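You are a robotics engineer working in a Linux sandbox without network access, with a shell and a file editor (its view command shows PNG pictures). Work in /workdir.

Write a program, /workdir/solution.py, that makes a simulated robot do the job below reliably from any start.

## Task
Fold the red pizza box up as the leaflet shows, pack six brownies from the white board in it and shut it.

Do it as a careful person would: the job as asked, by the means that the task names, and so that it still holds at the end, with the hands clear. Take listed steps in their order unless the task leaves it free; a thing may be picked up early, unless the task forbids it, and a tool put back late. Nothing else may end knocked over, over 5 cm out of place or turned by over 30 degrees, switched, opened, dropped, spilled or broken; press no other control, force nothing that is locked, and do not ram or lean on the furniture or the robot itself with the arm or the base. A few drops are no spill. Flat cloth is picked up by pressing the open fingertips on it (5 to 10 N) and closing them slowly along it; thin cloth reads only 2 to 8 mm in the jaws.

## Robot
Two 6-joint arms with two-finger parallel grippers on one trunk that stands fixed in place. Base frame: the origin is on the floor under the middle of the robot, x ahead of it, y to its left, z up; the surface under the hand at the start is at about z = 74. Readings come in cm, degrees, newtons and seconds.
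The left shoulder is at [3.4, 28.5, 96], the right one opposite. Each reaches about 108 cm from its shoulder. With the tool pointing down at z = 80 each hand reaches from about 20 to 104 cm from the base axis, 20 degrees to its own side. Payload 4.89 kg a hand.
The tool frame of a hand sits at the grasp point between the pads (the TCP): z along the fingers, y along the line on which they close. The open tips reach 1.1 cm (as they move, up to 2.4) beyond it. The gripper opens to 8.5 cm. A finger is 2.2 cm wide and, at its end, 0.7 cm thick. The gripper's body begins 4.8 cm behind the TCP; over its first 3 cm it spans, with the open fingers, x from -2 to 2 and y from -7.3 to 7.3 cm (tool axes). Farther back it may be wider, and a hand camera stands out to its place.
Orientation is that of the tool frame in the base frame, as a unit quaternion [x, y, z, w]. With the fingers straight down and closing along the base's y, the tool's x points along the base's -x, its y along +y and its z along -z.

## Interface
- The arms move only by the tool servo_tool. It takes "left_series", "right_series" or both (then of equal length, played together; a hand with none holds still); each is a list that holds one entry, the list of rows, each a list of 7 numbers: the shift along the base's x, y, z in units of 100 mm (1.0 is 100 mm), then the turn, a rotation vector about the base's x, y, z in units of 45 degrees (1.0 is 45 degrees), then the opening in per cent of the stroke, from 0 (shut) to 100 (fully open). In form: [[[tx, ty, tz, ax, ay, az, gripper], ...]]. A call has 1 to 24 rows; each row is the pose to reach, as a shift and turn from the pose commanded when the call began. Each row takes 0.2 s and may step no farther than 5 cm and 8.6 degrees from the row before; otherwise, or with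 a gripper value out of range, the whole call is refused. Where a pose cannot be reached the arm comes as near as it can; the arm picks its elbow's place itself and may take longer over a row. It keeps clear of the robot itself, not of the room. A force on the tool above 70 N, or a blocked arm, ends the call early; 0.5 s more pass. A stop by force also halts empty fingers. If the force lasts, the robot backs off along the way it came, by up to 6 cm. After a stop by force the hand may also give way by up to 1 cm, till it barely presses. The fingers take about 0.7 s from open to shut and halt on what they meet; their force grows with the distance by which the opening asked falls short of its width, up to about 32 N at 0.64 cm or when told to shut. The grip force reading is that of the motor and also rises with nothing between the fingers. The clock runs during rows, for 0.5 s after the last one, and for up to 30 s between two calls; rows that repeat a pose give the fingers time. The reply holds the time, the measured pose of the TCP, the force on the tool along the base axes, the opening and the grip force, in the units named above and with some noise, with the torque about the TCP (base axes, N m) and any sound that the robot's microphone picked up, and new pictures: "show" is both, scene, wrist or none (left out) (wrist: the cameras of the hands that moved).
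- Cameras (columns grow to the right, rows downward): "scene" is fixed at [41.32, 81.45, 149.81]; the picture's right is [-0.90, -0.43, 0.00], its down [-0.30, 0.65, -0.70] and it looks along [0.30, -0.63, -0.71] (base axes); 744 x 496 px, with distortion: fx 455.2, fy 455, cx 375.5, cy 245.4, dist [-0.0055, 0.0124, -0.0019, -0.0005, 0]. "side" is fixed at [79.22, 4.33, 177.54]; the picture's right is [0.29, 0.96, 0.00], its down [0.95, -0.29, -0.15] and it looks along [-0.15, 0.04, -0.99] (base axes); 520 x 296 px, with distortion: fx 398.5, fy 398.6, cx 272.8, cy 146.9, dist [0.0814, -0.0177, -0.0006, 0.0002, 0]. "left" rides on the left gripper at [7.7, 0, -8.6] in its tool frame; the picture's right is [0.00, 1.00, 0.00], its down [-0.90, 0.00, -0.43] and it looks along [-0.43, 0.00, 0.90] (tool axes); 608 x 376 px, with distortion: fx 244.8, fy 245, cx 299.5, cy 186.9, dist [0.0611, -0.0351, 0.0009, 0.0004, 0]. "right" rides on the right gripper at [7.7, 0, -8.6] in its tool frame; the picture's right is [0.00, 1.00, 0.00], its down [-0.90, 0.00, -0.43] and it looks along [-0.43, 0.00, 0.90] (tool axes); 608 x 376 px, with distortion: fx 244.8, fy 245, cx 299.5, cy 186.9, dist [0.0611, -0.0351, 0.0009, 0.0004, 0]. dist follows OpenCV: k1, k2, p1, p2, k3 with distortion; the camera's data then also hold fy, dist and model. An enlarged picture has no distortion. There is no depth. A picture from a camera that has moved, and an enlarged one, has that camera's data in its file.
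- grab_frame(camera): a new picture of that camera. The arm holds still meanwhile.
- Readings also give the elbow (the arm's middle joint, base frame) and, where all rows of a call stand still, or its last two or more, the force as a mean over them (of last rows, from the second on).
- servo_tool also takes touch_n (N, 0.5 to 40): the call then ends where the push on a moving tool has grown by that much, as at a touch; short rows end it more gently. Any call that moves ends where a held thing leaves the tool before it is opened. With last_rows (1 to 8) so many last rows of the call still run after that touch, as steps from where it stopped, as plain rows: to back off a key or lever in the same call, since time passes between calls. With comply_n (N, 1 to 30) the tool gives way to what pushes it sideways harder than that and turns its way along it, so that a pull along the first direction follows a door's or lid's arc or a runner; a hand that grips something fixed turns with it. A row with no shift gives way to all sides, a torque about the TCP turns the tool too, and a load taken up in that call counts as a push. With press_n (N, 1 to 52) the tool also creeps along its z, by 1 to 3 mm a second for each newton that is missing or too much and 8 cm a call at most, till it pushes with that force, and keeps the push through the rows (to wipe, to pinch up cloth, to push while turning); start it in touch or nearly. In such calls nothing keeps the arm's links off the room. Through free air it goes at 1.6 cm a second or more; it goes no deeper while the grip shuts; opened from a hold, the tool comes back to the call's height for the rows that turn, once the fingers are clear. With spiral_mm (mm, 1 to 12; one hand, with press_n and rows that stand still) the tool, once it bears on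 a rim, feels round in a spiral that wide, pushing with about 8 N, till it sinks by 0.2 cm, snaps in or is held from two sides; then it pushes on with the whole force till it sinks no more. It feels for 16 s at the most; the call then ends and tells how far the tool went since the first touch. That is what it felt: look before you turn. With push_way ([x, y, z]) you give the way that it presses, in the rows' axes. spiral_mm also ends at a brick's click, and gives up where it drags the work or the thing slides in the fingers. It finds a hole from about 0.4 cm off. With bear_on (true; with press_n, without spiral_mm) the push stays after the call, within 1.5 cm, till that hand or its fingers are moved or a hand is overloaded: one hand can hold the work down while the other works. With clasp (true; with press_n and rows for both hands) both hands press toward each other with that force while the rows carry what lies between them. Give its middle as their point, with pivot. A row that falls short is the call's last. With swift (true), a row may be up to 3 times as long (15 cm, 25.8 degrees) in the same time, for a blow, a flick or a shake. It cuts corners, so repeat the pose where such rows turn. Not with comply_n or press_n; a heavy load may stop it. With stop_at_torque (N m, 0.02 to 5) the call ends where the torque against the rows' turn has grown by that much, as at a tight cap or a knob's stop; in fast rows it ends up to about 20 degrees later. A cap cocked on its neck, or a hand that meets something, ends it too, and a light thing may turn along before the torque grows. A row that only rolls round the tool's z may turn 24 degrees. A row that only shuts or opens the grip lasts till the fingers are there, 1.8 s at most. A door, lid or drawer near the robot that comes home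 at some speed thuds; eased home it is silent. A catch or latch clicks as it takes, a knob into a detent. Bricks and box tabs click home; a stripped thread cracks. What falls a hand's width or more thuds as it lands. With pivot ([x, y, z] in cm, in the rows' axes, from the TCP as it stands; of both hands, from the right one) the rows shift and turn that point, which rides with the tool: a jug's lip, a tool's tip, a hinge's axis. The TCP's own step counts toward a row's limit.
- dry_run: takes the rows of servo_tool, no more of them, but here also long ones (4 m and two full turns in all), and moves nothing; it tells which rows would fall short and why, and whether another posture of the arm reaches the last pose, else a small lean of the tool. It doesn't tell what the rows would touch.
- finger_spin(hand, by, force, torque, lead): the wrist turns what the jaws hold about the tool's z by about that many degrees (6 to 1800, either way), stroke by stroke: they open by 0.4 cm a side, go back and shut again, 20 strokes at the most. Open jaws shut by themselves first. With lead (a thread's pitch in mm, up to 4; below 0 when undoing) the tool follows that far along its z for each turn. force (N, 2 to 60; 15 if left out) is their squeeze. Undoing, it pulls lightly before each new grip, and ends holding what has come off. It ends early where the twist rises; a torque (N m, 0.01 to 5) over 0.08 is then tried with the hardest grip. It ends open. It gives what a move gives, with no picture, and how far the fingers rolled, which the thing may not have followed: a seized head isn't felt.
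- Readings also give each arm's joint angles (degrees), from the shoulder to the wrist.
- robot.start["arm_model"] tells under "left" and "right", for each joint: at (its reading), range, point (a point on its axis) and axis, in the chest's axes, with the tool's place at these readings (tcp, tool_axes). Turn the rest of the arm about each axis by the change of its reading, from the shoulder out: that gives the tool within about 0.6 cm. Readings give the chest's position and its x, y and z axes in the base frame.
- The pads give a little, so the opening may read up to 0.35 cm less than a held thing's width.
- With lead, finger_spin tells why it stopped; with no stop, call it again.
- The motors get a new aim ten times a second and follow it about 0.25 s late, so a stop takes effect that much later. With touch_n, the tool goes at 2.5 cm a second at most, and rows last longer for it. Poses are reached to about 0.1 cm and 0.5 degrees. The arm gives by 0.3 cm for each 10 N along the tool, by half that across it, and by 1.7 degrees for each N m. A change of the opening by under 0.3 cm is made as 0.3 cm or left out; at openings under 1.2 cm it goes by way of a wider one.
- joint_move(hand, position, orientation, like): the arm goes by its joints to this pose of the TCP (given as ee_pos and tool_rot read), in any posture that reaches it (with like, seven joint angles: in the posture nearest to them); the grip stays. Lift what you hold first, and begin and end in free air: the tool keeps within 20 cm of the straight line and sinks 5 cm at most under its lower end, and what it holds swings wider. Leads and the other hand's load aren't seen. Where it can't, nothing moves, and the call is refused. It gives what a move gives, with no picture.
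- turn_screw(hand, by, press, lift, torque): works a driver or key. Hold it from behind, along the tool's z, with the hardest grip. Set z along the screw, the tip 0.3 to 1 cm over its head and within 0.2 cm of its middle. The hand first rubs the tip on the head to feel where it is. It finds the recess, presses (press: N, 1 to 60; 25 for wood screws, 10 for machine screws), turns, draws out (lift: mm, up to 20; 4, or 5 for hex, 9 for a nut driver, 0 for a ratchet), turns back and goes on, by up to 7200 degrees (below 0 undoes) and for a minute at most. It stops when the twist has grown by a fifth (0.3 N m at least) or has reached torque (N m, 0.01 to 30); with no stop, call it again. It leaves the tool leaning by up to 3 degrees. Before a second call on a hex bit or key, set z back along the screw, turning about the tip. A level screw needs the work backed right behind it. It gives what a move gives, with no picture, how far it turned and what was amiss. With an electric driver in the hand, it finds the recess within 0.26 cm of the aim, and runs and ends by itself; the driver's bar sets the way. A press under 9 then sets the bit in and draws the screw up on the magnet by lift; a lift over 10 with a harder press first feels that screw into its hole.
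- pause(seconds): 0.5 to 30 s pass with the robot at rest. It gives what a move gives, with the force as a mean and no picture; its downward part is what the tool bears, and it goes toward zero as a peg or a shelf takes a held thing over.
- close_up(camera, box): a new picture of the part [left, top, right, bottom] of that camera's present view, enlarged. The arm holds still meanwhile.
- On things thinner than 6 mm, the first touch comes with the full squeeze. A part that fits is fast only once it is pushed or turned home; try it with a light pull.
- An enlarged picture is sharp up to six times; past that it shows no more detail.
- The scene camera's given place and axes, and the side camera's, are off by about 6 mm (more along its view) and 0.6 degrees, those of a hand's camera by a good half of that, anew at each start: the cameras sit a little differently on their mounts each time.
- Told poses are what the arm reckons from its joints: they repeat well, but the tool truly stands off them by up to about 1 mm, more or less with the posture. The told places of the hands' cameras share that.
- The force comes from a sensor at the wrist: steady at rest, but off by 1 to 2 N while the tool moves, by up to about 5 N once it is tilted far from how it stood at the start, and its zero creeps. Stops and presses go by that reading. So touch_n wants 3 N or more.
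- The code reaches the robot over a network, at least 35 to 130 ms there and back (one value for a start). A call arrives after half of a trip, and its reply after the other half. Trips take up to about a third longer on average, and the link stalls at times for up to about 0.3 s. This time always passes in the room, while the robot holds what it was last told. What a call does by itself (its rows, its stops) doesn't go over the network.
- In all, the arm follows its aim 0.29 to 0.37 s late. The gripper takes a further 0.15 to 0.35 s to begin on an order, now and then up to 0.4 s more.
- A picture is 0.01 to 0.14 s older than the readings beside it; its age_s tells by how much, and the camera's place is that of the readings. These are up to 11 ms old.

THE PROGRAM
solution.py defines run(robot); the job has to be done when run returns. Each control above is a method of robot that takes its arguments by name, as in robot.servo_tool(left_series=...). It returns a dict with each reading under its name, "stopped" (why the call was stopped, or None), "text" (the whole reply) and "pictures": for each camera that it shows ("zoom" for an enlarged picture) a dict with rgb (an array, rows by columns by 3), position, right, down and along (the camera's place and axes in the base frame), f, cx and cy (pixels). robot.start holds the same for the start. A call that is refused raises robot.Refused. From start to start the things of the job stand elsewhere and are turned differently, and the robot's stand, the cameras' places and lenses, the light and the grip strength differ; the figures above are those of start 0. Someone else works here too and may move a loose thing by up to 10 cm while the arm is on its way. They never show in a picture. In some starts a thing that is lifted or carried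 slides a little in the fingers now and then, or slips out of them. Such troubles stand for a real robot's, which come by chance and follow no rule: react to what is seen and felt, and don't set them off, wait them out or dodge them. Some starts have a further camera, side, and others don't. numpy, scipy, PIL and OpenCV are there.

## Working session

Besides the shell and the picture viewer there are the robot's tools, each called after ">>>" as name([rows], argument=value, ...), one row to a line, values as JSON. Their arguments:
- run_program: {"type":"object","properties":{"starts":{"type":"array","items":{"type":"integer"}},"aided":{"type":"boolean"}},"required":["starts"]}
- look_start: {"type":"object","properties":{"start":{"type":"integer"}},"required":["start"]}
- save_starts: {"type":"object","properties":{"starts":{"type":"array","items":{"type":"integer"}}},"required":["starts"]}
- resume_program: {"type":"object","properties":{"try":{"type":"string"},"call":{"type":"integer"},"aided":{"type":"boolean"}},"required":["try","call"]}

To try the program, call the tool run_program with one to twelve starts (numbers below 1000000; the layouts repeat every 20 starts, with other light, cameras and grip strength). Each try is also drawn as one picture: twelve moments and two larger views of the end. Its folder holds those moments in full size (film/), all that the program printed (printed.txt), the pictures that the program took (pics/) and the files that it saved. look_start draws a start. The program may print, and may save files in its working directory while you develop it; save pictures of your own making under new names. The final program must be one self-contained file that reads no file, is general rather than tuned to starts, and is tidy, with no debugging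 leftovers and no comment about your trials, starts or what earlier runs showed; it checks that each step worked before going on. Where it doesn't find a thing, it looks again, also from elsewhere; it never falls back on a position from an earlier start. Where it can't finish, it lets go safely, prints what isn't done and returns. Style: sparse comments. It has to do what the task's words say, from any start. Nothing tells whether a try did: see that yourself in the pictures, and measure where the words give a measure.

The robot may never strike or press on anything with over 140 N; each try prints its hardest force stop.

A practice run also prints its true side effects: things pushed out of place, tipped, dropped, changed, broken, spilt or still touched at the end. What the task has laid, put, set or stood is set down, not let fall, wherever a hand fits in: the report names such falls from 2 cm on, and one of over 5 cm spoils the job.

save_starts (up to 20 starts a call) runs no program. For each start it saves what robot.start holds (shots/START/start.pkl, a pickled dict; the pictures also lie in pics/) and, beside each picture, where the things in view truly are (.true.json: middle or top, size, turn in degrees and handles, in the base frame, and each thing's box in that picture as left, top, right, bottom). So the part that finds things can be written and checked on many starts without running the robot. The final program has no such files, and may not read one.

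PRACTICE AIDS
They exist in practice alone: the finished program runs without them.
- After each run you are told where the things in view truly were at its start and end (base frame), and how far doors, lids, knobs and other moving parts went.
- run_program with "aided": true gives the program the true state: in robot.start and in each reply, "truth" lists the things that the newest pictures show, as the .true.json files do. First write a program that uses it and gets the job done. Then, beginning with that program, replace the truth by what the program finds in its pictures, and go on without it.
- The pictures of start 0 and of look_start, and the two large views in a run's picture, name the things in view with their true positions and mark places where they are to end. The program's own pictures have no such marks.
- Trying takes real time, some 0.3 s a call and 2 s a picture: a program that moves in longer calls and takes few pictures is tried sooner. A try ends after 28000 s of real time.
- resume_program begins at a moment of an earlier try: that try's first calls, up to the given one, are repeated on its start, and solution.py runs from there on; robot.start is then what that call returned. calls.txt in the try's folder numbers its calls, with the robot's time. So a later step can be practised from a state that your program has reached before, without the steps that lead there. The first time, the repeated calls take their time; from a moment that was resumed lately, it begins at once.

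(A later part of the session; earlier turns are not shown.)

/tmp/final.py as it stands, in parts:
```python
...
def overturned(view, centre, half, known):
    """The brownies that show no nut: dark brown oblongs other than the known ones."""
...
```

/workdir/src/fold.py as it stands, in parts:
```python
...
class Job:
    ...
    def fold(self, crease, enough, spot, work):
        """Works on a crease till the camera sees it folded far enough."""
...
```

```bash
cd /workdir && sed -n 900,1380p solution.py
```

```text
        for su in (1, -1):
            self.fold_ear(su, -1, OVER_FRONT, 140, 2, 64)

    def curl_inner_wall(self, _):
        box, length = self.box, 5.1
        self.crease('right', box.at(0, -TOP_V - 0.3, CARD / 2), -box.v, box.v, length, 18, LEAN)
        self.angles['top'] = 6.0

    def lift_front_wall(self, _):
        """Pinches the curled inner wall and swings the front wall up by it."""
        arms, box, out = self.arms, self.box, -self.box.v
        hinge = box.at(0, -END_V, CARD / 2)

        def outer_finger(outward, up, opening):
            return pose(hinge + outward * out + up * Z, upright(box.v, out, LEAN), opening, -opening / 2)

        def pinching(wall, opening=0.0):
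            inner = 75 + 0.28 * wall
            x, z = np.array([WALL, 0.65, 2.2]) @ [(cosd(a), sind(a)) for a in (wall, (wall + inner) / 2, inner)]
            return pose(hinge + x * out + (z - 0.3 * sind(wall)) * Z, upright(box.v, out, 90 - inner), opening)

        self.approach('right', outer_finger(10.8, 1.2, 6.0), 9)
        arms.move('right', outer_finger(8.5, 1.4, 6.0), outer_finger(7.2, 1.8, 4.5), outer_finger(6.5, 2.2, 2.5),
                  pinching(0, 1.0), pinching(0))
        arms.grip('right', 0)
        arms.move('right', *map(pinching, np.linspace(0, 92, 13)))
        p, q, opening = pinching(92, 3.0)
        arms.move('right', *[(p, q, opening)] * 3, (p + 4 * Z, q, opening))

    def raise_front(self):
        self.fold('inner', 18, OVER_FRONT, self.curl_inner_wall)
        self.fold('front', 32, OVER_FRONT, self.lift_front_wall)

    def roll_inner_wall(self):
        """Rolls the inner wall over the ears, from hand to hand, and presses its tabs into the floor."""
        arms, box, out = self.arms, self.box, -self.box.v
        hinge = box.at(0, -END_V, CARD / 2)
        q = {'right': upright(-box.u, out, 30), 'left': upright(box.u, out, -30)}

        def finger(hand, u, outward, up):
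            return pose(hinge + u * box.u + outward * out + up * Z, q[hand])

        def rolling(hand, a, radius, gap=0.0, eased=0.85):
            normal, width = np.array([cosd(a), sind(a)]), np.array([cosd(30), sind(30) * (1 if hand == 'left' else -1)])
            knee = np.array([eased - 0.65 * sind(a / 2), np.sqrt(WALL ** 2 - eased ** 2) + 0.65 * cosd(a / 2)])
            clear = CARD / 2 + gap + 1.1 * abs(width @ normal)
            point = knee + radius * np.array([-sind(a), cosd(a)]) + clear * normal
            return finger(hand, 5 if hand == 'left' else -3.5, *point)

        def astride(opening, outward, up=2.4):
            return pose(hinge - 5 * box.u + outward * out + up * Z, upright(box.v, -box.u, 12), opening, -opening / 2)

        def rolled(angles):
            return [rolling('left', a, np.interp(a, [90, 150], [4.0, 2.9])) for a in angles]

        slopes = np.cumsum([self.angles[name] for name in ('front', 'top', 'inner')])
        reach, height = np.array([WALL, 0.65, INNER]) @ np.column_stack([cosd(slopes), sind(slopes)])
        if slopes[2] < 115:
            sweep = np.linspace((reach + 1.4, min(7.2, height - 1.3)), (-1, 7.2), 7)
            path = [finger('right', -3.5, *point) for point in (sweep[0] + [1.6, 0], *sweep)]
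            path += [rolling('right', a, 3.5, eased=eased) for a, eased in ((50, 0), (60, 0.3), (70, 1.0), (80, 1.5))]
            handover = 90
        else:  # curled over already, so it has to be rolled farther to hold the front wall up
            sweep = np.linspace((slopes[2] - 90, WALL * cosd(slopes[0]) + 0.6), (115, 1.2), 10)
            path = [rolling('right', a, 3.5, gap, eased) for gap, (a, eased) in zip([2] + [0] * 10, (sweep[0], *sweep))]
            handover = 125
        self.approach('right', path[0], 10.5)
        arms.move('right', *path[1:])
        self.lift_off('left', 4)
        self.approach('left', rolling('left', 90, 4.0, 2.5), 7.5)
        arms.move('left', *rolled(range(90, handover + 1, 7)))
        arms.move('right', arms.shifted('right', (hinge[2] + 8.3 - arms.tip('right')[2]) * Z),
                  finger('right', -6, -1, 9), astride(8, 2.0, 8.5), astride(8, 1.8), astride(8, 0.8))
        arms.move('left', *rolled(np.linspace(handover + 10, 150, 7)))
        # sinking while it closes, the inner finger rolls the wall on instead of jamming it
        closing = [astride(opening, 0.3, np.interp(opening, [1, 2.5, 3.6, 4.7, 5.2, 8], [2, 2.2, 2.8, 3.5, 3.5, 2.4]))
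                   for opening in np.linspace(7, 1, 14)]
        arms.move('right', *closing, *[(*astride(1, 0.2, 2)[:2], 0.0)] * 3)
        p, leaning, _ = pose(hinge + 5.6 * box.u - 0.5 * out + 6.4 * Z, turn(box.v, 6) * upright(box.u, out, -15))
        arms.move('left', finger('left', 6, -5, 5), finger('left', 6, -4.5, 8),
                  (p + 1.5 * Z, leaning, 0.0), (p, leaning, 0.0))
        arms.clicks = 0
        arms.press('right', 25, 6, bear_on=True)
        if not 0.6 < arms.opening('right') < 1.8:
            raise Failed('the two walls did not come together')
        arms.move('left', arms.shifted('left', -1.8 * Z), step=0.45, touch_n=5)
        for _ in range(4):
            clicked = arms.clicks >= 2  # they click a little short of home
            arms.press('left', 52, 10)
            if clicked:
                break
        arms.press('left', 45, 4)
        arms.move('left', arms.shifted('left', 4 * Z), finger('left', 3, -12, 10))

    def latch_front(self):
        for _ in range(5):
            try:
                self.roll_inner_wall()
            except Failed as trouble:
                print(f'inner wall: {trouble}')
            if self.arms.clicks:
                self.fixed = LATCHED
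                self.angles.update(LATCHED)
                return
            for hand in HANDS:
                self.lift_off(hand, 11)
            self.angles.update(top=12.0, inner=55.0)
            self.approach('right', self.stance(OVER_FRONT))
            self.look(OVER_FRONT, 'front', 'inner')
            self.hold('left', 6.5, 30, 20, OVER_FRONT)
        raise Failed('the tabs did not click home')

    def fold_wing(self, sign):
        """Leaves the wing splayed, so that it wedges the lid shut."""
        def work(_):
            box = self.box
            self.fold_flap(name, box.at(sign * WING_U, 24, CARD / 2), sign * box.u, box.u, WING, 20, 110, 0.5)

        name = f'{SIDES[sign]} wing'
        self.fold(name, 45, OVER_LID._replace(u=8 * sign, v=29, height=20), work)

    def fold_lid_flaps(self):
        def work(attempt):
            hinge = self.box.at(0, LID_V + LID_LENGTH, CARD / 2)
            self.fold_flap('flap', hinge, self.box.v, self.box.v, FLAP, 20, 178 + 2 * attempt, 5)

        goal = self.work_place(15.8)
        self.drag('right', goal)
        self.approach('left', self.stance(OVER_LID), 12)
        self.look(OVER_FLOOR)
        self.shift_box('right', goal, OVER_FLOOR)
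        self.hold('right', 18, 45, 30, OVER_LID)
        for sign in SIDES:
            self.fold_wing(sign)
        self.fold('flap', 95, OVER_FLAP, work)

    # The lid

    def lid_point(self, wall, lid, radius=LID_LENGTH):
        """A point of the lid's middle line, with the back wall and the lid at these angles to the table."""
        return self.box.at(0, END_V + WALL * cosd(wall) + radius * cosd(lid),
                           CARD / 2 + WALL * sind(wall) + radius * sind(lid))

    def outside(self, angle):
        return sind(angle) * self.box.v - cosd(angle) * Z

    def behind_lid(self, angle, radius=None):
        """The left fingertips against the lid's outer face, when it stands at this angle to the table."""
        q = upright(-self.box.u, self.box.v, np.interp(angle, [40, 170], [50, 8]))
        point = self.lid_point(min(angle, 90), angle, radius or np.interp(angle, [20, 85], [16.5, 11]))
        return pose(point + CARD / 2 * self.outside(angle) - q.apply([1.1, 0, 0]), q)

    def beyond_lid(self, angle, height):
        p, q, opening = self.behind_lid(angle)
        return p + 7 * self.box.v + height * Z, q, opening

    def lift_lid(self):
        """Lifts the lid by its flap, so that it stays up far enough for a finger to get under it."""
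        arms, box = self.arms, self.box

        def on_flap(a, opening=0.0, depth=1.3):
            lid = a + min(a / 4, 4)
            along = cosd(lid + 100) * box.v + sind(lid + 100) * Z
            return pose(self.lid_point(a, lid) + depth * along, upright(box.v, -box.v, lid + 10), opening)

        self.approach('left', on_flap(0, 4.0, 5.5), 6)
        arms.move('left', on_flap(0, 4.0), on_flap(0, 2.5), on_flap(0, 1.0), on_flap(0))
        arms.grip('left', 0)
        arms.move('left', *map(on_flap, np.linspace(0, 55, 10)[1:]), *[on_flap(55)] * 15)
        held = arms.opening('left') > 0.12
        arms.move('left', *map(on_flap, np.linspace(49, 22, 5)), *[on_flap(22, 3.0)] * 4, on_flap(22, 3.0, 7))
        return held

    def raise_lid(self):
        arms, behind, beyond = self.arms, self.behind_lid, self.beyond_lid
        for _ in range(3):
            if self.angles['back'] < 12:
                self.lift_off('right')
                self.hold('right', -3, 22, 35, OVER_FLAP)
                if not self.lift_lid():
                    self.look(OVER_FLAP._replace(height=26), 'back')
                    continue
            arms.move('left', beyond(6, 17), beyond(6, 1), *map(behind, np.linspace(6, 122, 17)))
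            arms.wait(6)
            arms.move('left', *map(behind, np.linspace(110, 40, 8)), beyond(40, 3), beyond(25, 22))
            self.lift_off('right')
            self.angles.update(back=39.0, lid=12.0)
            self.look(OVER_FLOOR, 'back')
            if self.angles['back'] >= 28:
                return
        raise Failed('the back wall would not come up')

    def on_wing(self, angle, offset, radius=12.0):
        """A corner of the shut right fingers beside the near wing, `offset` out from its crease."""
        box = self.box
        q = upright(cosd(20) * box.v - sind(20) * box.u, -0.6 * box.u - 0.8 * box.v, 35)
        point = self.lid_point(90, angle, radius) - (WING_U + offset) * box.u - 2.2 * self.outside(angle)
        return pose(point - q.apply([-1.1, -PAD, 0]), q)

    def at_corner(self, angle, inset, twist=29, radius=12.0):
        """One left finger behind the lid, `inset` from its far edge; the twist brings the other to the far wing."""
        box, opening = self.box, 4.8
        q = turn(cosd(angle) * box.v + sind(angle) * Z, -twist) * self.behind_lid(angle)[1]
        point = self.lid_point(90, angle, radius) + (WING_U - inset) * box.u + CARD / 2 * self.outside(angle)
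        return pose(point - q.apply([1.1, 0, 0]), q, opening, opening / 2)

    def lower_lid(self):
        """Tips the lid forward, squeezes both wings in between the walls and presses it; tells whether it went home."""
        arms, behind, corner = self.arms, self.behind_lid, self.at_corner

        def wings(angle, offset):
            radius = np.interp(angle, [115, 140], [12, 12.7])
            return {'left': corner(angle, 4.2 - offset, radius=radius), 'right': self.on_wing(angle, offset, radius)}

        def aside(u, v, height):
            return pose(self.box.at(u, v, height), self.on_wing(112, 0)[1])

        low = min(25, max(6, self.angles['back'] - 12))
        self.close_in(lambda: arms.move('left', self.beyond_lid(low, 17), self.beyond_lid(low, 1)), OVER_FLOOR)
        arms.move('right', aside(-17, -4, 16))
        arms.move('left', *map(behind, np.linspace(low, 100, 14)), behind(106, 12))
        arms.move('left', corner(108, 7, 0), corner(110, 2.3, 0), corner(112, 2.3), step=2.5)
        arms.move('right', self.on_wing(112, 4), self.on_wing(112, 1.9))
        arms.together(*[wings(112, offset) for offset in (1.4, 0.9, 0.4, -0.1, -0.5, -0.8)])
        arms.together(*[wings(angle, -0.8) for angle in range(116, 157, 4)])
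        arms.together(wings(156, 0.5), wings(156, 1.9))
        arms.move('right', self.on_wing(156, 4, 12.7), aside(-15, -12, 12), aside(-10, -24, 18))
        arms.move('left', corner(150, 2.3, 0, 12.7), corner(150, 7, 0, 13), behind(150, 13.5))
        arms.move('left', *[behind(angle, 13.5) for angle in (156, 160, 163, 166, 169, 172, 176, 180)], touch_n=15)
        arms.press('left', 12, 6)
        arms.wait(3)
        home = arms.tip('left')[2] < TABLE + WALL + 0.5
        arms.move('left', arms.shifted('left', 3 * Z), step=0.75)
        return home

    def shut_lid(self):
        for _ in range(3):
            before, home = dict(self.angles), self.lower_lid()
            self.angles.update(SHUT)
            self.approach('left', self.stance(OVER_TOP), 22)
            self.arms.wait(3)
            if home and self.locate(self.view('left'), share=0.7) and self.angles['back'] + self.angles['lid'] > 177:
                return
            self.angles = before
            self.look(OVER_FLOOR, 'back', 'lid')
        raise Failed('the lid does not stay shut')

    # Packing

    def is_packed(self, brownie):
        u, v, _ = self.box.local(brownie.foot)
        return abs(u) < SIDE_U - 1 and abs(v) < END_V - 1

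    def find_packed(self):
        view = self.look(OVER_FLOOR)
        seen = brownies(view, self.box.origin, 11, [TABLE + CARD])
        packed = list(filter(self.is_packed, seen + overturned(view, self.box.origin, 11, seen)))
        return packed

    def find_waiting(self, count):
        """The brownies outside the box, of which there should be this many; the nearest first."""
        gate, waiting = self.box.at(*GATE), []
        for dx, dy in ((1, 0), (-7, 8), (9, -8), (-7, -8), (9, 8)) if count > 0 else ():
            self.approach('right', pose(self.board + [dx, dy, 20], upright(Y), STROKE))
            view = self.view('right')
            seen = brownies(view, view.eye + 8 * X, 28)
            waiting = [b for b in seen if not self.is_packed(b)]
            if len(waiting) < count:
                waiting += [b for b in overturned(view, (self.board + gate) / 2, 18, seen)
                            if not self.is_packed(b) and min(distance(b.foot, p) for p in (self.board, gate)) < 12]
            if waiting:
                break
        return sorted(waiting, key=lambda b: distance(b.foot, gate))

    def gripping(self, brownie, others):
        """The hand's turn, its slide along the brownie and its opening that leave most room for the fingers."""
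        def hand(angle):
            return upright(turn(Z, self.box.yaw + angle).apply(Y))

        def worth(way):
            angle, slide, opening = way
            fingers = brownie.foot + hand(angle).apply([
                (x - slide, side * y, 0)
                for x in (-1.1, 0, 1.1) for side in (-1, 1) for y in np.linspace(2.5, opening / 2 + 1.35, 4)])
            u, v, _ = np.abs(self.box.local(fingers)).T
            gaps = [np.minimum(9.4 - u, 9.2 - v) if self.is_packed(brownie) else np.maximum(u - 9.9, v - 10.3)]
            gaps += [np.abs(turn(Z, -b.yaw).apply(fingers - b.foot)[:, :2]).max(1) - BROWNIE / 2 for b in others]
            return min(np.min(gaps), 0.35) - 0.2 * abs(slide) - 0.2 * (WIDE - opening) - abs(angle) / 1000

        period, turns = {'top': (90, [0, -90, 90]), 'side': (180, [0]), 'bottom': (90, [0, 90])}[brownie.face]
        angles = (brownie.yaw - self.box.yaw + 45) % period - 45 + np.array(turns)
        angle, slide, opening = max(itertools.product(angles, (0, -0.5, 0.5, -1, 1), (WIDE, 5.4)), key=worth)
        return hand(angle), slide, opening

    def hover(self, brownie, others):
        """Brings the open hand over a brownie, and after it if it is moved. Returns it and the slide along it."""
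        for _ in range(5):
            q, _, _ = self.gripping(brownie, others)
            # with the camera right above it, no wall hides it and its level does not matter
            self.approach('right', pose(np.append(brownie.foot[:2], TABLE + 12) - q.apply([6, 0, 0]), q, WIDE))
            view = self.view('right')
            near = brownies(view, brownie.foot, 13)
            near += overturned(view, brownie.foot, 7, near) if brownie.face != 'top' else []
            near = [b for b in near if all(distance(b.foot, other.foot) > 2.5 for other in others)]
            if not near:
                break
            before, brownie = brownie, min(near, key=lambda b: distance(b.foot, brownie.foot))
            if distance(brownie.foot, before.foot) > (2 if brownie.face == 'top' else 1):
                continue
            q, slide, opening = self.gripping(brownie, others)
            self.arms.move('right', pose(np.append(brownie.foot[:2], TABLE + 7) - q.apply([slide, 0, 0]), q, opening))
            seen = self.nuts_below(self.view('right'), TABLE + BOARD / 2)
            if brownie.face != 'top' or any(abs(x - slide) < 1.2 and abs(y) < 0.5 for x, y in seen):
                return brownie, slide
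        raise Failed('the brownie is gone')

    def nuts_below(self, view, level):
        """Where the nuts of brownies at this level appear from the right fingertips: toward the camera, and across."""
        (_, q), tip = self.arms.measured('right'), self.arms.tip('right')
        points = [view.on_level(nut, level + BROWNIE_HEIGHT) for nut in nuts(view, tip, 5.5, level)]
        return [q.inv().apply(point - tip)[:2] for point in points]

    def nut_in_hand(self, view, slide):
        """How far toward the camera the nut between the fingers appears; it does so the more, the lower it hangs."""
        seen = self.nuts_below(view, self.arms.tip('right')[2] - GRIP_HEIGHT)
        return max((x - slide for x, y in seen if abs(y) < 0.8 and -1.5 < x - slide < 3.4), default=np.inf)

    def squeeze(self, around):
        """Closes on a brownie just hard enough to hold it; `around` gives the hand's pose for an opening."""
        for opening in SQUEEZES:
            self.arms.move('right', around(5.0))
            self.arms.play({'right': [around(opening)] * 4})
            if self.arms.opening('right') < 4.27:
                break
        return opening

    def pick(self):
        """Feels for what the brownie under the hand stands on, and grips it just above that. Returns that point."""
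        arms = self.arms
        (_, q, wide), tip = arms.aim['right'], arms.tip('right')
        arms.move('right', pose(np.append(tip[:2], TABLE - 0.4), q, wide), step=0.5, touch_n=3)
        ground = np.append(tip[:2], arms.tip('right')[2])
        if ground[2] > TABLE + BOARD + 0.6:
            raise Failed('no room for the fingers')
        arms.move('right', pose(ground + 0.3 * Z, q, wide))
        self.squeeze(lambda opening: pose(ground + GRIP_HEIGHT * Z, q, opening))
        return ground

    def carry(self, brownie, slide, place):
        """Takes the gripped brownie just clear of the front wall and sets it down at a point of the box's frame."""
        arms, squeeze, start = self.arms, self.arms.aim['right'][2], self.box.local(brownie.foot)[:2]
        seated, sag = min(self.nut_in_hand(self.view('right'), slide), 0.2), 0.0

        def bring(u, v, height=5.8, step=2.5, **options):
            """Goes on after a slide in the fingers, higher by as much."""
            nonlocal sag
            for _ in range(4):
                q, slid = upright(self.box.v if brownie.face == 'top' else -self.box.u), False
                goal = pose(self.box.at(u, v, height + GRIP_HEIGHT + sag) - q.apply([slide, 0, 0]), q, squeeze)
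                rise = goal[0][2] - arms.aim['right'][0][2]
                lift = [arms.shifted('right', up * Z) for up in (min(1, rise), rise) if rise > 0.2]
                try:
                    arms.move('right', *lift, goal, step=step, **options)
                except Slipped:
                    slid = True
                view = self.view('right')
                lower = self.nut_in_hand(view, slide) - seated if brownie.face == 'top' else 0
                if lower > 1.3:
                    break
                sag = max(0, 1.25 * lower)
                if not slid:
                    return view
            arms.carrying = lower <= 1.3
            raise Failed('it slipped from the fingers')

        arms.carrying = True
        bring(*start if self.is_packed(brownie) or brownie.face != 'top' else GATE)
        for _ in range(3):
            before = self.box
            if not self.locate(bring(*place[:2]), share=0.45) or self.box.apart(before) < 1.2:
                break
        bring(*place[:2], place[2] + 0.05, 0.5, touch_n=3)
        if arms.tip('right')[2] > TABLE + place[2] + GRIP_HEIGHT + sag + 1.2:
            raise Failed('something is in the way')
        arms.carrying = False
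        arms.grip('right', 5.6)
        arms.move('right', arms.shifted('right', 6.5 * Z), step=3)

    def roll_over(self, place, height):
        """Turns the brownie at this place on the board, its middle this high, by a quarter toward the box."""
        def leaning(lean, up, opening, back=0.0):
            q = upright(-self.box.u, self.box.v, lean)
            return pose(self.box.at(*place) + up * Z + q.apply([0, 0, 0.6 - back]), q, opening)

        arms, low = self.arms, 3.95 - height
        arms.move('right', leaning(-28, height, WIDE, 6), leaning(-28, height, WIDE), step=1.5)
        squeeze = self.squeeze(lambda opening: leaning(-28, height, opening))
        arms.move('right', leaning(-28, 3.3, squeeze), leaning(50, 3.3, squeeze), leaning(50, low, squeeze), step=0.5)
        arms.grip('right', WIDE)
        arms.move('right', leaning(50, low, WIDE, 6), leaning(0, 10, WIDE), step=2.5)

    def pack(self):
        def blocks(brownie, slot):
            half = BROWNIE / 2 * (abs(cosd(brownie.yaw - self.box.yaw)) + abs(sind(brownie.yaw - self.box.yaw)))
            return (np.abs(self.box.local(brownie.foot) - slot)[:2] < half + np.array([2.3, 3.4])).all()

        def seat(brownie):
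            slots = [slot for slot in SLOTS if blocks(brownie, slot)]
            if brownie.face == 'top' and len(slots) == 1 and distance(brownie.foot, self.box.at(*slots[0])) < 1.5:
                return slots[0]

        def others(brownie):
            return [b for b in packed + waiting if b is not brownie]

        def places(brownie, others):
            """Where it can go: to a free slot, or else, to be turned nut up, to a free place on the board."""
            if brownie.face == 'top':
                return [slot for slot in SLOTS if not any(blocks(other, slot) for other in others)]
            return [self.box.local(point) for point in self.vacated
                    if self.box.local(point)[1] < -20.5 and all(distance(point, other.foot) > 6 for other in others)]

        for _ in range(24):
            packed = self.find_packed()
            self.filled &= set(map(seat, packed))
            if len(self.filled) == len(SLOTS):
                return
            waiting = self.find_waiting(len(SLOTS) - len(packed))
            # one that fell into the box is taken up again and set down properly
            loose = [b for b in packed + waiting if seat(b) not in self.filled and places(b, others(b))]
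            if not loose:
                break
            try:
                brownie, slide = self.hover(loose[0], others(loose[0]))
                for place in places(brownie, others(loose[0]))[:1]:
                    self.vacated.append(self.pick())
                    self.carry(brownie, slide, place)
                    if brownie.face == 'top':
                        self.filled.add(place)
                    else:
                        self.roll_over(place, BROWNIE / 2 if brownie.face == 'side' else 1.45)
            except Failed as trouble:
                print(f'brownie: {trouble}')
                self.unhand()
        raise Failed(f'only {len(self.filled)} brownies are in their places')

    def unhand(self):
        """Opens the right hand, having set down in front of the box what is still in it."""
        arms = self.arms
        (_, q, opening), carrying, arms.carrying = arms.aim['right'], arms.carrying, False
        if carrying:
            self.lift_off('right')
            arms.move('right', pose(self.box.at(*GATE, 7), q, opening), step=2.5)
            arms.move('right', pose(self.box.at(*GATE, GRIP_HEIGHT), q, opening), step=0.4, touch_n=3)
        if opening in SQUEEZES:
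            arms.grip('right', 5.6)
        self.lift_off('right')

    def stand_back(self):
        self.unhand()
        for hand in HANDS:
            self.lift_off(hand, 18)


def run(robot):
    job = Job(robot)
    stages = [('finding the box', job.survey), ('measuring it', job.calibrate), ('side walls', job.fold_walls),
              ('ears', job.fold_ears), ('front wall', job.raise_front), ('inner wall and tabs', job.latch_front),
              ('wings and flap of the lid', job.fold_lid_flaps), ('back wall', job.raise_lid),
              ('packing six brownies', job.pack), ('shutting the lid', job.shut_lid)]
    try:
        while stages:
            stages[0][1]()
            stages.pop(0)
        print('The box is folded, packed with six brownies and shut.')
    except (Failed, robot.Refused) as trouble:
        print(f"Stopped: {trouble}. Not done: {', '.join(name for name, _ in stages)}.")
    try:
        job.stand_back()
    except (Failed, robot.Refused) as trouble:
        print(f'The hands could not be drawn clear: {trouble}')
```

```bash
cd /workdir && cat final.py && grep -n -A6 "def find_packed" src/fold.py && grep -n "truth" solution.py; for d in runs/052*; do echo $d; grep -c "!!" $d/log.txt; done; grep -h "stop\|force" runs/052_start29/printed.txt | head
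```

```text
import re,ast,sys
text=''.join(open(f'/workdir/src/{n}.py').read() for n in ('core','see','fold'))
lines=[l for l in text.split('\n') if not re.match(r'\s*(self\.(log|snap|compare)|note)\(',l)]
text='\n'.join(lines); tree=ast.parse(text)
open(sys.argv[1] if len(sys.argv)>1 else '/workdir/solution.py','w').write(text)
loads=[n.id for n in ast.walk(tree) if isinstance(n,ast.Name) and isinstance(n.ctx,ast.Load)]+[n.attr for n in ast.walk(tree) if isinstance(n,ast.Attribute) and isinstance(n.ctx,ast.Load)]
for n in ast.walk(tree):
    if isinstance(n,(ast.FunctionDef,ast.ClassDef)) and n.name not in loads and n.name not in('run','__init__'): print('unused def',n.name)
    if isinstance(n,ast.Attribute) and isinstance(n.ctx,ast.Store) and n.attr not in loads: print('unused attr',n.attr)
    if isinstance(n,ast.FunctionDef):
        L={m.id for m in ast.walk(n) if isinstance(m,ast.Name) and isinstance(m.ctx,ast.Load)}
        for m in ast.walk(n):
            if isinstance(m,ast.Name) and isinstance(m.ctx,ast.Store) and m.id not in L and m.id!='_': print('unused var',n.name,m.id)
        for a in n.args.args:
            if a.arg not in L and a.arg!='_': print('unused arg',n.name,a.arg)
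for n in tree.body:
    if isinstance(n,ast.Assign):
        for m in ast.walk(n.targets[0]):
            if isinstance(m,ast.Name) and m.id not in loads: print('unused const',m.id)
print(len(lines),'lines; over 125:',[(i+1,len(l)) for i,l in enumerate(lines) if len(l)>125])
657:    def find_packed(self):
658-        view = self.look(OVER_FLOOR)
659-        seen = brownies(view, self.box.origin, 11, [TABLE + CARD])
660-        packed = list(filter(self.is_packed, seen + overturned(view, self.box.origin, 11, seen)))
661-        note('packed', [(round(float(b.score), 2), b.face, self.box.local(b.foot)[:2].round(1).tolist()) for b in packed])
662-        return packed
663-
runs/052_start24
2
runs/052_start28
2
runs/052_start29
3
runs/052_start30
1
runs/052_start32
3
runs/052_start37
3
runs/052_start40
1
runs/052_start42
2
runs/052_start53
1
runs/052_start54
2
runs/052_start56
3
runs/052_start58
1
near wall: stopped in row 10 (right hand): the force on the tool passed its limit at 70 N (the readings are from after the stop); the commanded pose is now the measured one
far wall: stopped in row 7 (right hand): the force on the tool passed its limit at 70 N (the readings are from after the stop); the commanded pose is now the measured one
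```

```bash
cd /workdir && python3 - <<'E'
import sys; sys.path.insert(0,'v')
s=open('src/fold.py').read()
old=s[s.index("        packed = list(filter(self.is_packed, seen + overturned(view, self.box.origin, 11, seen)))"):s.index("    def find_waiting")]
s=s.replace(old,"        return list(filter(self.is_packed, seen + overturned(view, self.box.origin, 11, seen)))\n\n")
open('src/fold.py','w').write(s)
f=open('final.py').read()
f=f.replace("text=''.join(open(f'/workdir/src/{n}.py').read() for n in ('core','see','fold'))","text='\\n\\n\\n'.join(open(f'/workdir/src/{n}.py').read().strip('\\n') for n in ('core','see','fold'))+'\\n'")
open('final.py','w').write(f)
E
python3 final.py; grep -h "!!" runs/052_start*/log.txt | cut -c1-200 | sort | uniq -c | sort -rn | head -30; grep -n -B6 -A3 "passed its limit" runs/052_start29/log.txt | cut -c1-260 | head -60
```

```text
1381 lines; over 125: []
     12   !! The box is folded, packed with six brownies and shut.
      3   !! brownie: it slipped from the fingers
      2   !! brownie: the brownie is gone
      1   !! near wing: the edge slipped off the finger
      1   !! near wall: stopped in row 9 (right hand): the force on the tool passed its limit at 70 N (the readings are from after the stop); the commanded pose is now the measured one
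      1   !! near wall: stopped in row 4 (right hand): the force on the tool passed its limit at 70 N (the readings are from after the stop); the commanded pose is now the measured one
      1   !! near wall: stopped in row 11 (right hand): the force on the tool passed its limit at 70 N (the readings are from after the stop); the commanded pose is now the measured one
      1   !! near wall: stopped in row 10 (right hand): the force on the tool passed its limit at 70 N (the readings are from after the stop); the commanded pose is now the measured one
      1   !! inner: the edge slipped off the finger
      1   !! far wall: stopped in row 7 (right hand): the force on the tool passed its limit at 70 N (the readings are from after the stop); the commanded pose is now the measured one
12-25 look#12 l [50.65 15.43] -11.2 q=131/164=0.80 d=0.07 err=[-0.05 -0.17] -0.2 
13-27 look#13 l [50.61 15.48] -11.2 q=187/236=0.79 d=0.05 err=[-0.09 -0.12] -0.2 
14-    hidden 0
15-33 card l tip=[-8.77  1.07  0.32] F=[0.4 0.2 0.7] op=0.0 gf=23.6 oF=[-2.  6. 41.] stopped in row 5 (left hand): the force on the tool changed 
16-36 table l tip=[-14.97   0.94   0.03] F=[-2.2  0.2  3.8] op=0.0 gf=24.0 oF=[-2.  6. 42.] 
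17-37 edge l tip=[-14.78   0.94   0.03] F=[-16.4  -1.1   7. ] op=0.0 gf=23.7 oF=[-1.  5. 41.] 
18:  !! near wall: stopped in row 10 (right hand): the force on the tool passed its limit at 70 N (the readings are from after the stop); the commanded pose is now the measured one
19-43 look#14 l [51.08 15.18] -12.4 q=167/200=0.83 d=0.07 err=[-0.12 -0.22] -0.4 NW=2/0
20-47 bear r tip=[-0.27 -3.56  0.84] F=[-1.4  7.  40.6] op=3.13 gf=5.2 oF=[-0. -1.  0.] 
21-51 card l tip=[-8.86  0.96  0.33] F=[0.4 0.4 0.4] op=0.0 gf=26.7 oF=[-2.  7. 40.] stopped in row 6 (left hand): the force on the tool changed 
--
30-90 look#17 l [47.95 15.3 ] -0.3 q=138/153=0.90 d=0.07 err=[-0.05 -0.2 ] -0.3 
31-95 bear r tip=[ 0.   -3.54  0.82] F=[-1.8  7.1 41.5] op=3.15 gf=4.6 oF=[0. 0. 0.] 
32-95 look#18 l [47.97 15.32] -0.3 q=126/152=0.83 d=0.08 err=[-0.03 -0.18] -0.3 
33-99 card l tip=[8.65 0.99 0.3 ] F=[ 0.5 -0.3  0.6] op=0.0 gf=23.8 oF=[-2.  7. 42.] stopped in row 6 (left hand): the force on the tool changed 
34-102 table l tip=[15.08  1.02  0.01] F=[4.4 0.5 2.7] op=0.0 gf=23.5 oF=[-1.  5. 42.] 
35-104 edge l tip=[14.87  1.06  0.04] F=[16.3  1.   0.1] op=0.0 gf=23.4 oF=[-2.  4. 43.] 
36:  !! far wall: stopped in row 7 (right hand): the force on the tool passed its limit at 70 N (the readings are from after the stop); the commanded pose is now the measured one
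37-109 look#19 l [47.71 15.26] 0.4 q=157/188=0.84 d=0.07 err=[-0.09 -0.14] -0.6 FW=1/0
38-114 bear r tip=[-0.09 -3.69  0.81] F=[-3.5  4.6 41.8] op=3.2 gf=7.0 oF=[-0. -0.  0.] 
39-118 card l tip=[8.62 0.99 0.35] F=[0.1 0.5 0.4] op=0.0 gf=26.5 oF=[-3.  2. 42.] stopped in row 6 (left hand): the force on the tool changed 
```

>>> run_program(starts=[100,101,102,103,104,105,106,107,108,109,110,111], aided=false)

```text
start 100: the program ran to its end; ended at 612 s after 375 calls; force stops 0; side effects: none; picture: runs/053_start100/film.png
truly, at the start (base frame, cm): red pizza box middle [67.1, 21.3, 74.1], turned -17.0 degrees; brownie middle [74.1, -17.9, 76.2], turned 95.0 degrees; red pizza box inside top [67.2, 21.5, 74.3], turned -17.0 degrees; brownie middle [66.2, -19.2, 76.2], turned 105.0 degrees; brownie middle [72.7, -10.0, 76.2], turned 103.0 degrees; brownie middle [58.3, -20.6, 76.2], turned 94.0 degrees; brownie middle [64.8, -11.4, 76.2], turned 102.0 degrees; brownie middle [56.9, -12.7, 76.2], turned 97.0 degrees; red pizza box left side middle [55.6, 24.9, 74.1], turned to 0.0 degrees (shut 90.0, open 0.0); white board middle [65.5, -15.3, 74.5], turned -80.0 degrees; red pizza box left front ear middle [51.9, 12.7, 74.2], turned to 0.0 degrees (shut 90.0, open 0.0); skinning box front clip middle [67.0, -35.1, 74.6], turned to 0.0 degrees (shut 0.0, open 90.0); red pizza box left back ear middle [59.3, 36.8, 74.1], turned to 0.0 degrees (shut 90.0, open 0.0); red pizza box front wall middle [63.5, 9.3, 74.2], turned to 0.0 degrees (shut 90.0, open 0.0); red pizza box wall top middle [62.7, 6.7, 74.2], turned to -0.0 degrees (shut 90.0, open 0.0); red pizza box back wall middle [70.8, 33.4, 74.2], turned to 0.3 degrees (shut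 90.0, open 0.0)
truly, at the end (base frame, cm): red pizza box middle [63.2, 10.5, 74.1], turned -2.0 degrees; brownie middle [68.8, 14.7, 75.5], turned 88.0 degrees; red pizza box inside top [63.2, 10.7, 74.3], turned -2.0 degrees; brownie middle [58.1, 14.9, 75.5], turned 89.0 degrees; brownie middle [63.6, 14.8, 75.5], turned 88.0 degrees; brownie middle [68.7, 7.8, 75.5], turned 88.0 degrees; brownie middle [57.9, 8.0, 75.5], turned 89.0 degrees; brownie middle [63.3, 7.8, 75.5], turned 89.0 degrees; red pizza box lid middle [63.2, 11.0, 78.6], turned to 91.6 degrees (shut 90.0, open 0.0); red pizza box back wall middle [63.5, 20.7, 76.6], turned to 90.5 degrees (shut 90.0, open 0.0); red pizza box left back ear middle [56.5, 20.5, 76.6], turned to 91.1 degrees (shut 90.0, open 0.0); red pizza box left front ear middle [56.1, 0.9, 76.6], turned to 89.6 degrees (shut 90.0, open 0.0); red pizza box wall top middle [62.9, 0.7, 78.9], turned to 92.5 degrees (shut 90.0, open 0.0); white board middle [65.5, -15.3, 74.5], turned -80.0 degrees; red pizza box right back ear middle [70.4, 20.1, 76.6], turned to 90.9 degrees (shut 90.0, open 0.0); red pizza box left lid wing middle [53.9, 11.0, 76.7], turned to 87.8 degrees (shut 90.0, open 0.0)
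truly, parts that move: red pizza box left side turns from 90 (shut) to 0 (open) degrees: 0 at the start, 0 to 132.4 on the way, 89.5 at the end; red pizza box left front ear turns from 90 (shut) to 0 (open) degrees: 0 at the start, 0 to 135.9 on the way, 89.6 at the end; skinning box front clip turns from 0 (shut) to 90 (open) degrees: 0 at the start, 0 to 0 on the way, 0 at the end; red pizza box left back ear turns from 90 (shut) to 0 (open) degrees: 0 at the start, 0 to 160 on the way, 91.1 at the end; red pizza box front wall turns from 90 (shut) to 0 (open) degrees: 0 at the start, 0 to 91.2 on the way, 89.4 at the end; red pizza box wall top turns from 90 (shut) to 0 (open) degrees: -0 at the start, -0.7 to 94.6 on the way, 92.5 at the end; red pizza box back wall turns from 90 (shut) to 0 (open) degrees: 0.3 at the start, -0.3 to 90.5 on the way, 90.5 at the end; skinning box right clip turns from 0 (shut) to 90 (open) degrees: 0 at the start, 0 to 0 on the way, 0 at the end
brownie: it slipped from the fingers
The box is folded, packed with six brownies and shut.

start 101: the program ran to its end; ended at 566 s after 345 calls; force stops 0; side effects: none; picture: runs/053_start101/film.png
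truly, at the start (base frame, cm): red pizza box middle [56.5, 30.4, 74.1], turned -3.0 degrees; brownie middle [69.3, -5.4, 76.2], turned 85.0 degrees; red pizza box inside top [56.5, 30.6, 74.3], turned -3.0 degrees; brownie middle [53.5, -3.2, 76.2], turned 80.0 degrees; brownie middle [52.4, -11.1, 76.2], turned 77.0 degrees; brownie middle [68.2, -13.3, 76.2], turned 78.0 degrees; brownie middle [60.3, -12.2, 76.2], turned 87.0 degrees; brownie middle [61.4, -4.3, 76.2], turned 84.0 degrees; skinning box front clip middle [57.0, -25.1, 74.6], turned to 0.0 degrees (shut 0.0, open 90.0); skinning box left clip middle [67.3, -32.5, 74.6], turned to 0.0 degrees (shut 0.0, open 90.0); skinning box lid middle [57.0, -32.5, 75.7], turned -180.0 degrees; red pizza box back wall middle [57.2, 43.0, 74.1], turned to -0.0 degrees (shut 90.0, open 0.0); red pizza box left side middle [44.5, 31.1, 74.1], turned to 0.0 degrees (shut 90.0, open 0.0); red pizza box left back ear middle [45.2, 43.6, 74.1], turned to 0.0 degrees (shut 90.0, open 0.0); red pizza box right side middle [68.6, 29.7, 74.1], turned to 0.0 degrees (shut 90.0, open 0.0); skinning box back clip middle [57.0, -39.9, 74.6], turned to 0.0 degrees (shut 0.0, open 90.0)
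truly, at the end (base frame, cm): red pizza box middle [53.3, 16.7, 74.1], turned -1.0 degrees; brownie middle [58.6, 20.7, 75.5], turned 89.0 degrees; red pizza box inside top [53.3, 16.9, 74.3], turned -1.0 degrees; brownie middle [48.0, 20.9, 75.5], turned 89.0 degrees; brownie middle [53.6, 20.8, 75.5], turned 90.0 degrees; brownie middle [58.5, 13.8, 75.5], turned 89.0 degrees; brownie middle [47.7, 14.0, 75.5], turned 89.0 degrees; brownie middle [53.0, 13.8, 75.5], turned 89.0 degrees; red pizza box lid middle [53.3, 17.2, 78.6], turned to 91.7 degrees (shut 90.0, open 0.0); red pizza box back wall middle [53.4, 26.9, 76.6], turned to 90.5 degrees (shut 90.0, open 0.0); red pizza box left back ear middle [46.5, 26.7, 76.6], turned to 90.1 degrees (shut 90.0, open 0.0); red pizza box left front ear middle [46.3, 7.0, 76.6], turned to 89.6 degrees (shut 90.0, open 0.0); red pizza box wall top middle [53.1, 6.9, 78.9], turned to 92.3 degrees (shut 90.0, open 0.0); red pizza box right back ear middle [60.4, 26.4, 76.6], turned to 90.5 degrees (shut 90.0, open 0.0); red pizza box left lid wing middle [44.0, 17.1, 76.7], turned to 87.8 degrees (shut 90.0, open 0.0); red pizza box left side middle [43.6, 16.9, 76.6], turned to 89.4 degrees (shut 90.0, open 0.0)
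truly, parts that move: skinning box front clip turns from 0 (shut) to 90 (open) degrees: 0 at the start, 0 to 0 on the way, 0 at the end; skinning box left clip turns from 0 (shut) to 90 (open) degrees: 0 at the start, 0 to 0 on the way, 0 at the end; red pizza box back wall turns from 90 (shut) to 0 (open) degrees: -0 at the start, -0.2 to 90.5 on the way, 90.5 at the end; red pizza box left side turns from 90 (shut) to 0 (open) degrees: 0 at the start, 0 to 130.6 on the way, 89.4 at the end; red pizza box left back ear turns from 90 (shut) to 0 (open) degrees: 0 at the start, 0 to 158.4 on the way, 90.1 at the end; red pizza box right side turns from 90 (shut) to 0 (open) degrees: 0 at the start, 0 to 131.2 on the way, 89.4 at the end; skinning box back clip turns from 0 (shut) to 90 (open) degrees: 0 at the start, 0 to 0 on the way, 0 at the end; red pizza box left front ear turns from 90 (shut) to 0 (open) degrees: -0 at the start, -0 to 136.5 on the way, 89.6 at the end
The box is folded, packed with six brownies and shut.

start 102: the program ran to its end; ended at 569 s after 347 calls; force stops 0; side effects: none; picture: runs/053_start102/film.png
truly, at the start (base frame, cm): red pizza box middle [52.2, 15.9, 74.1], turned 0.0 degrees; brownie middle [44.0, -25.3, 76.2], turned -82.0 degrees; red pizza box inside top [52.2, 16.0, 74.3], turned 0.0 degrees; brownie middle [51.3, -16.6, 76.2], turned -80.0 degrees; brownie middle [43.3, -17.3, 76.2], turned -89.0 degrees; brownie middle [52.0, -24.6, 76.2], turned -83.0 degrees; brownie middle [59.9, -23.8, 76.2], turned -87.0 degrees; brownie middle [59.2, -15.9, 76.2], turned -90.0 degrees; red pizza box front wall middle [52.2, 3.3, 74.1], turned to -0.0 degrees (shut 90.0, open 0.0); red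 pizza box right side middle [64.3, 15.9, 74.1], turned to 0.0 degrees (shut 90.0, open 0.0); red pizza box wall top middle [52.2, 0.5, 74.1], turned to -0.0 degrees (shut 90.0, open 0.0); red pizza box right front ear middle [64.3, 3.1, 74.1], turned to -0.0 degrees (shut 90.0, open 0.0); red pizza box left side middle [40.2, 15.8, 74.1], turned to 0.0 degrees (shut 90.0, open 0.0); red pizza box inner wall middle [52.2, -2.2, 74.1], turned to 0.0 degrees (shut 90.0, open 0.0); red pizza box back wall middle [52.2, 28.4, 74.1], turned to -0.0 degrees (shut 90.0, open 0.0); leaflet middle [80.3, 8.2, 87.3], turned -90.0 degrees
truly, at the end (base frame, cm): red pizza box middle [48.6, 2.8, 74.1], turned -1.0 degrees; brownie middle [54.3, 6.9, 75.5], turned -91.0 degrees; red pizza box inside top [48.6, 2.9, 74.3], turned -1.0 degrees; brownie middle [43.3, 7.1, 75.5], turned -91.0 degrees; brownie middle [48.9, 6.9, 75.5], turned -91.0 degrees; brownie middle [54.2, -0.1, 75.5], turned -91.0 degrees; brownie middle [43.2, 0.2, 75.5], turned -91.0 degrees; brownie middle [48.6, 0.0, 75.5], turned -91.0 degrees; red pizza box lid middle [48.6, 3.2, 78.6], turned to 91.6 degrees (shut 90.0, open 0.0); red pizza box back wall middle [48.9, 12.9, 76.6], turned to 90.5 degrees (shut 90.0, open 0.0); red pizza box left back ear middle [41.9, 12.7, 76.6], turned to 90.7 degrees (shut 90.0, open 0.0); red pizza box left front ear middle [41.6, -6.9, 76.6], turned to 89.6 degrees (shut 90.0, open 0.0); red pizza box wall top middle [48.4, -7.1, 78.9], turned to 92.3 degrees (shut 90.0, open 0.0); white board middle [51.6, -20.6, 74.5], turned 95.0 degrees; red pizza box left lid wing middle [39.4, 3.2, 76.7], turned to 87.8 degrees (shut 90.0, open 0.0); red pizza box front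 wall middle [48.4, -7.4, 76.6], turned to 89.4 degrees (shut 90.0, open 0.0)
truly, parts that move: red pizza box front wall turns from 90 (shut) to 0 (open) degrees: -0 at the start, -0 to 91.2 on the way, 89.4 at the end; red pizza box right side turns from 90 (shut) to 0 (open) degrees: 0 at the start, 0 to 131.9 on the way, 89.4 at the end; red pizza box wall top turns from 90 (shut) to 0 (open) degrees: -0 at the start, -0.6 to 94.7 on the way, 92.3 at the end; red pizza box right front ear turns from 90 (shut) to 0 (open) degrees: -0 at the start, -0 to 137.2 on the way, 89.6 at the end; red pizza box left side turns from 90 (shut) to 0 (open) degrees: 0 at the start, 0 to 132.3 on the way, 89.4 at the end; red pizza box inner wall turns from 90 (shut) to 0 (open) degrees: 0 at the start, 0 to 123.5 on the way, 86.9 at the end; red pizza box back wall turns from 90 (shut) to 0 (open) degrees: -0 at the start, -0.2 to 90.5 on the way, 90.5 at the end; skinning box front clip turns from 0 (shut) to 90 (open) degrees: 0 at the start, 0 to 0 on the way, 0 at the end
The box is folded, packed with six brownies and shut.

start 103: the program ran to its end; ended at 569 s after 347 calls; force stops 0; side effects: none; picture: runs/053_start103/film.png
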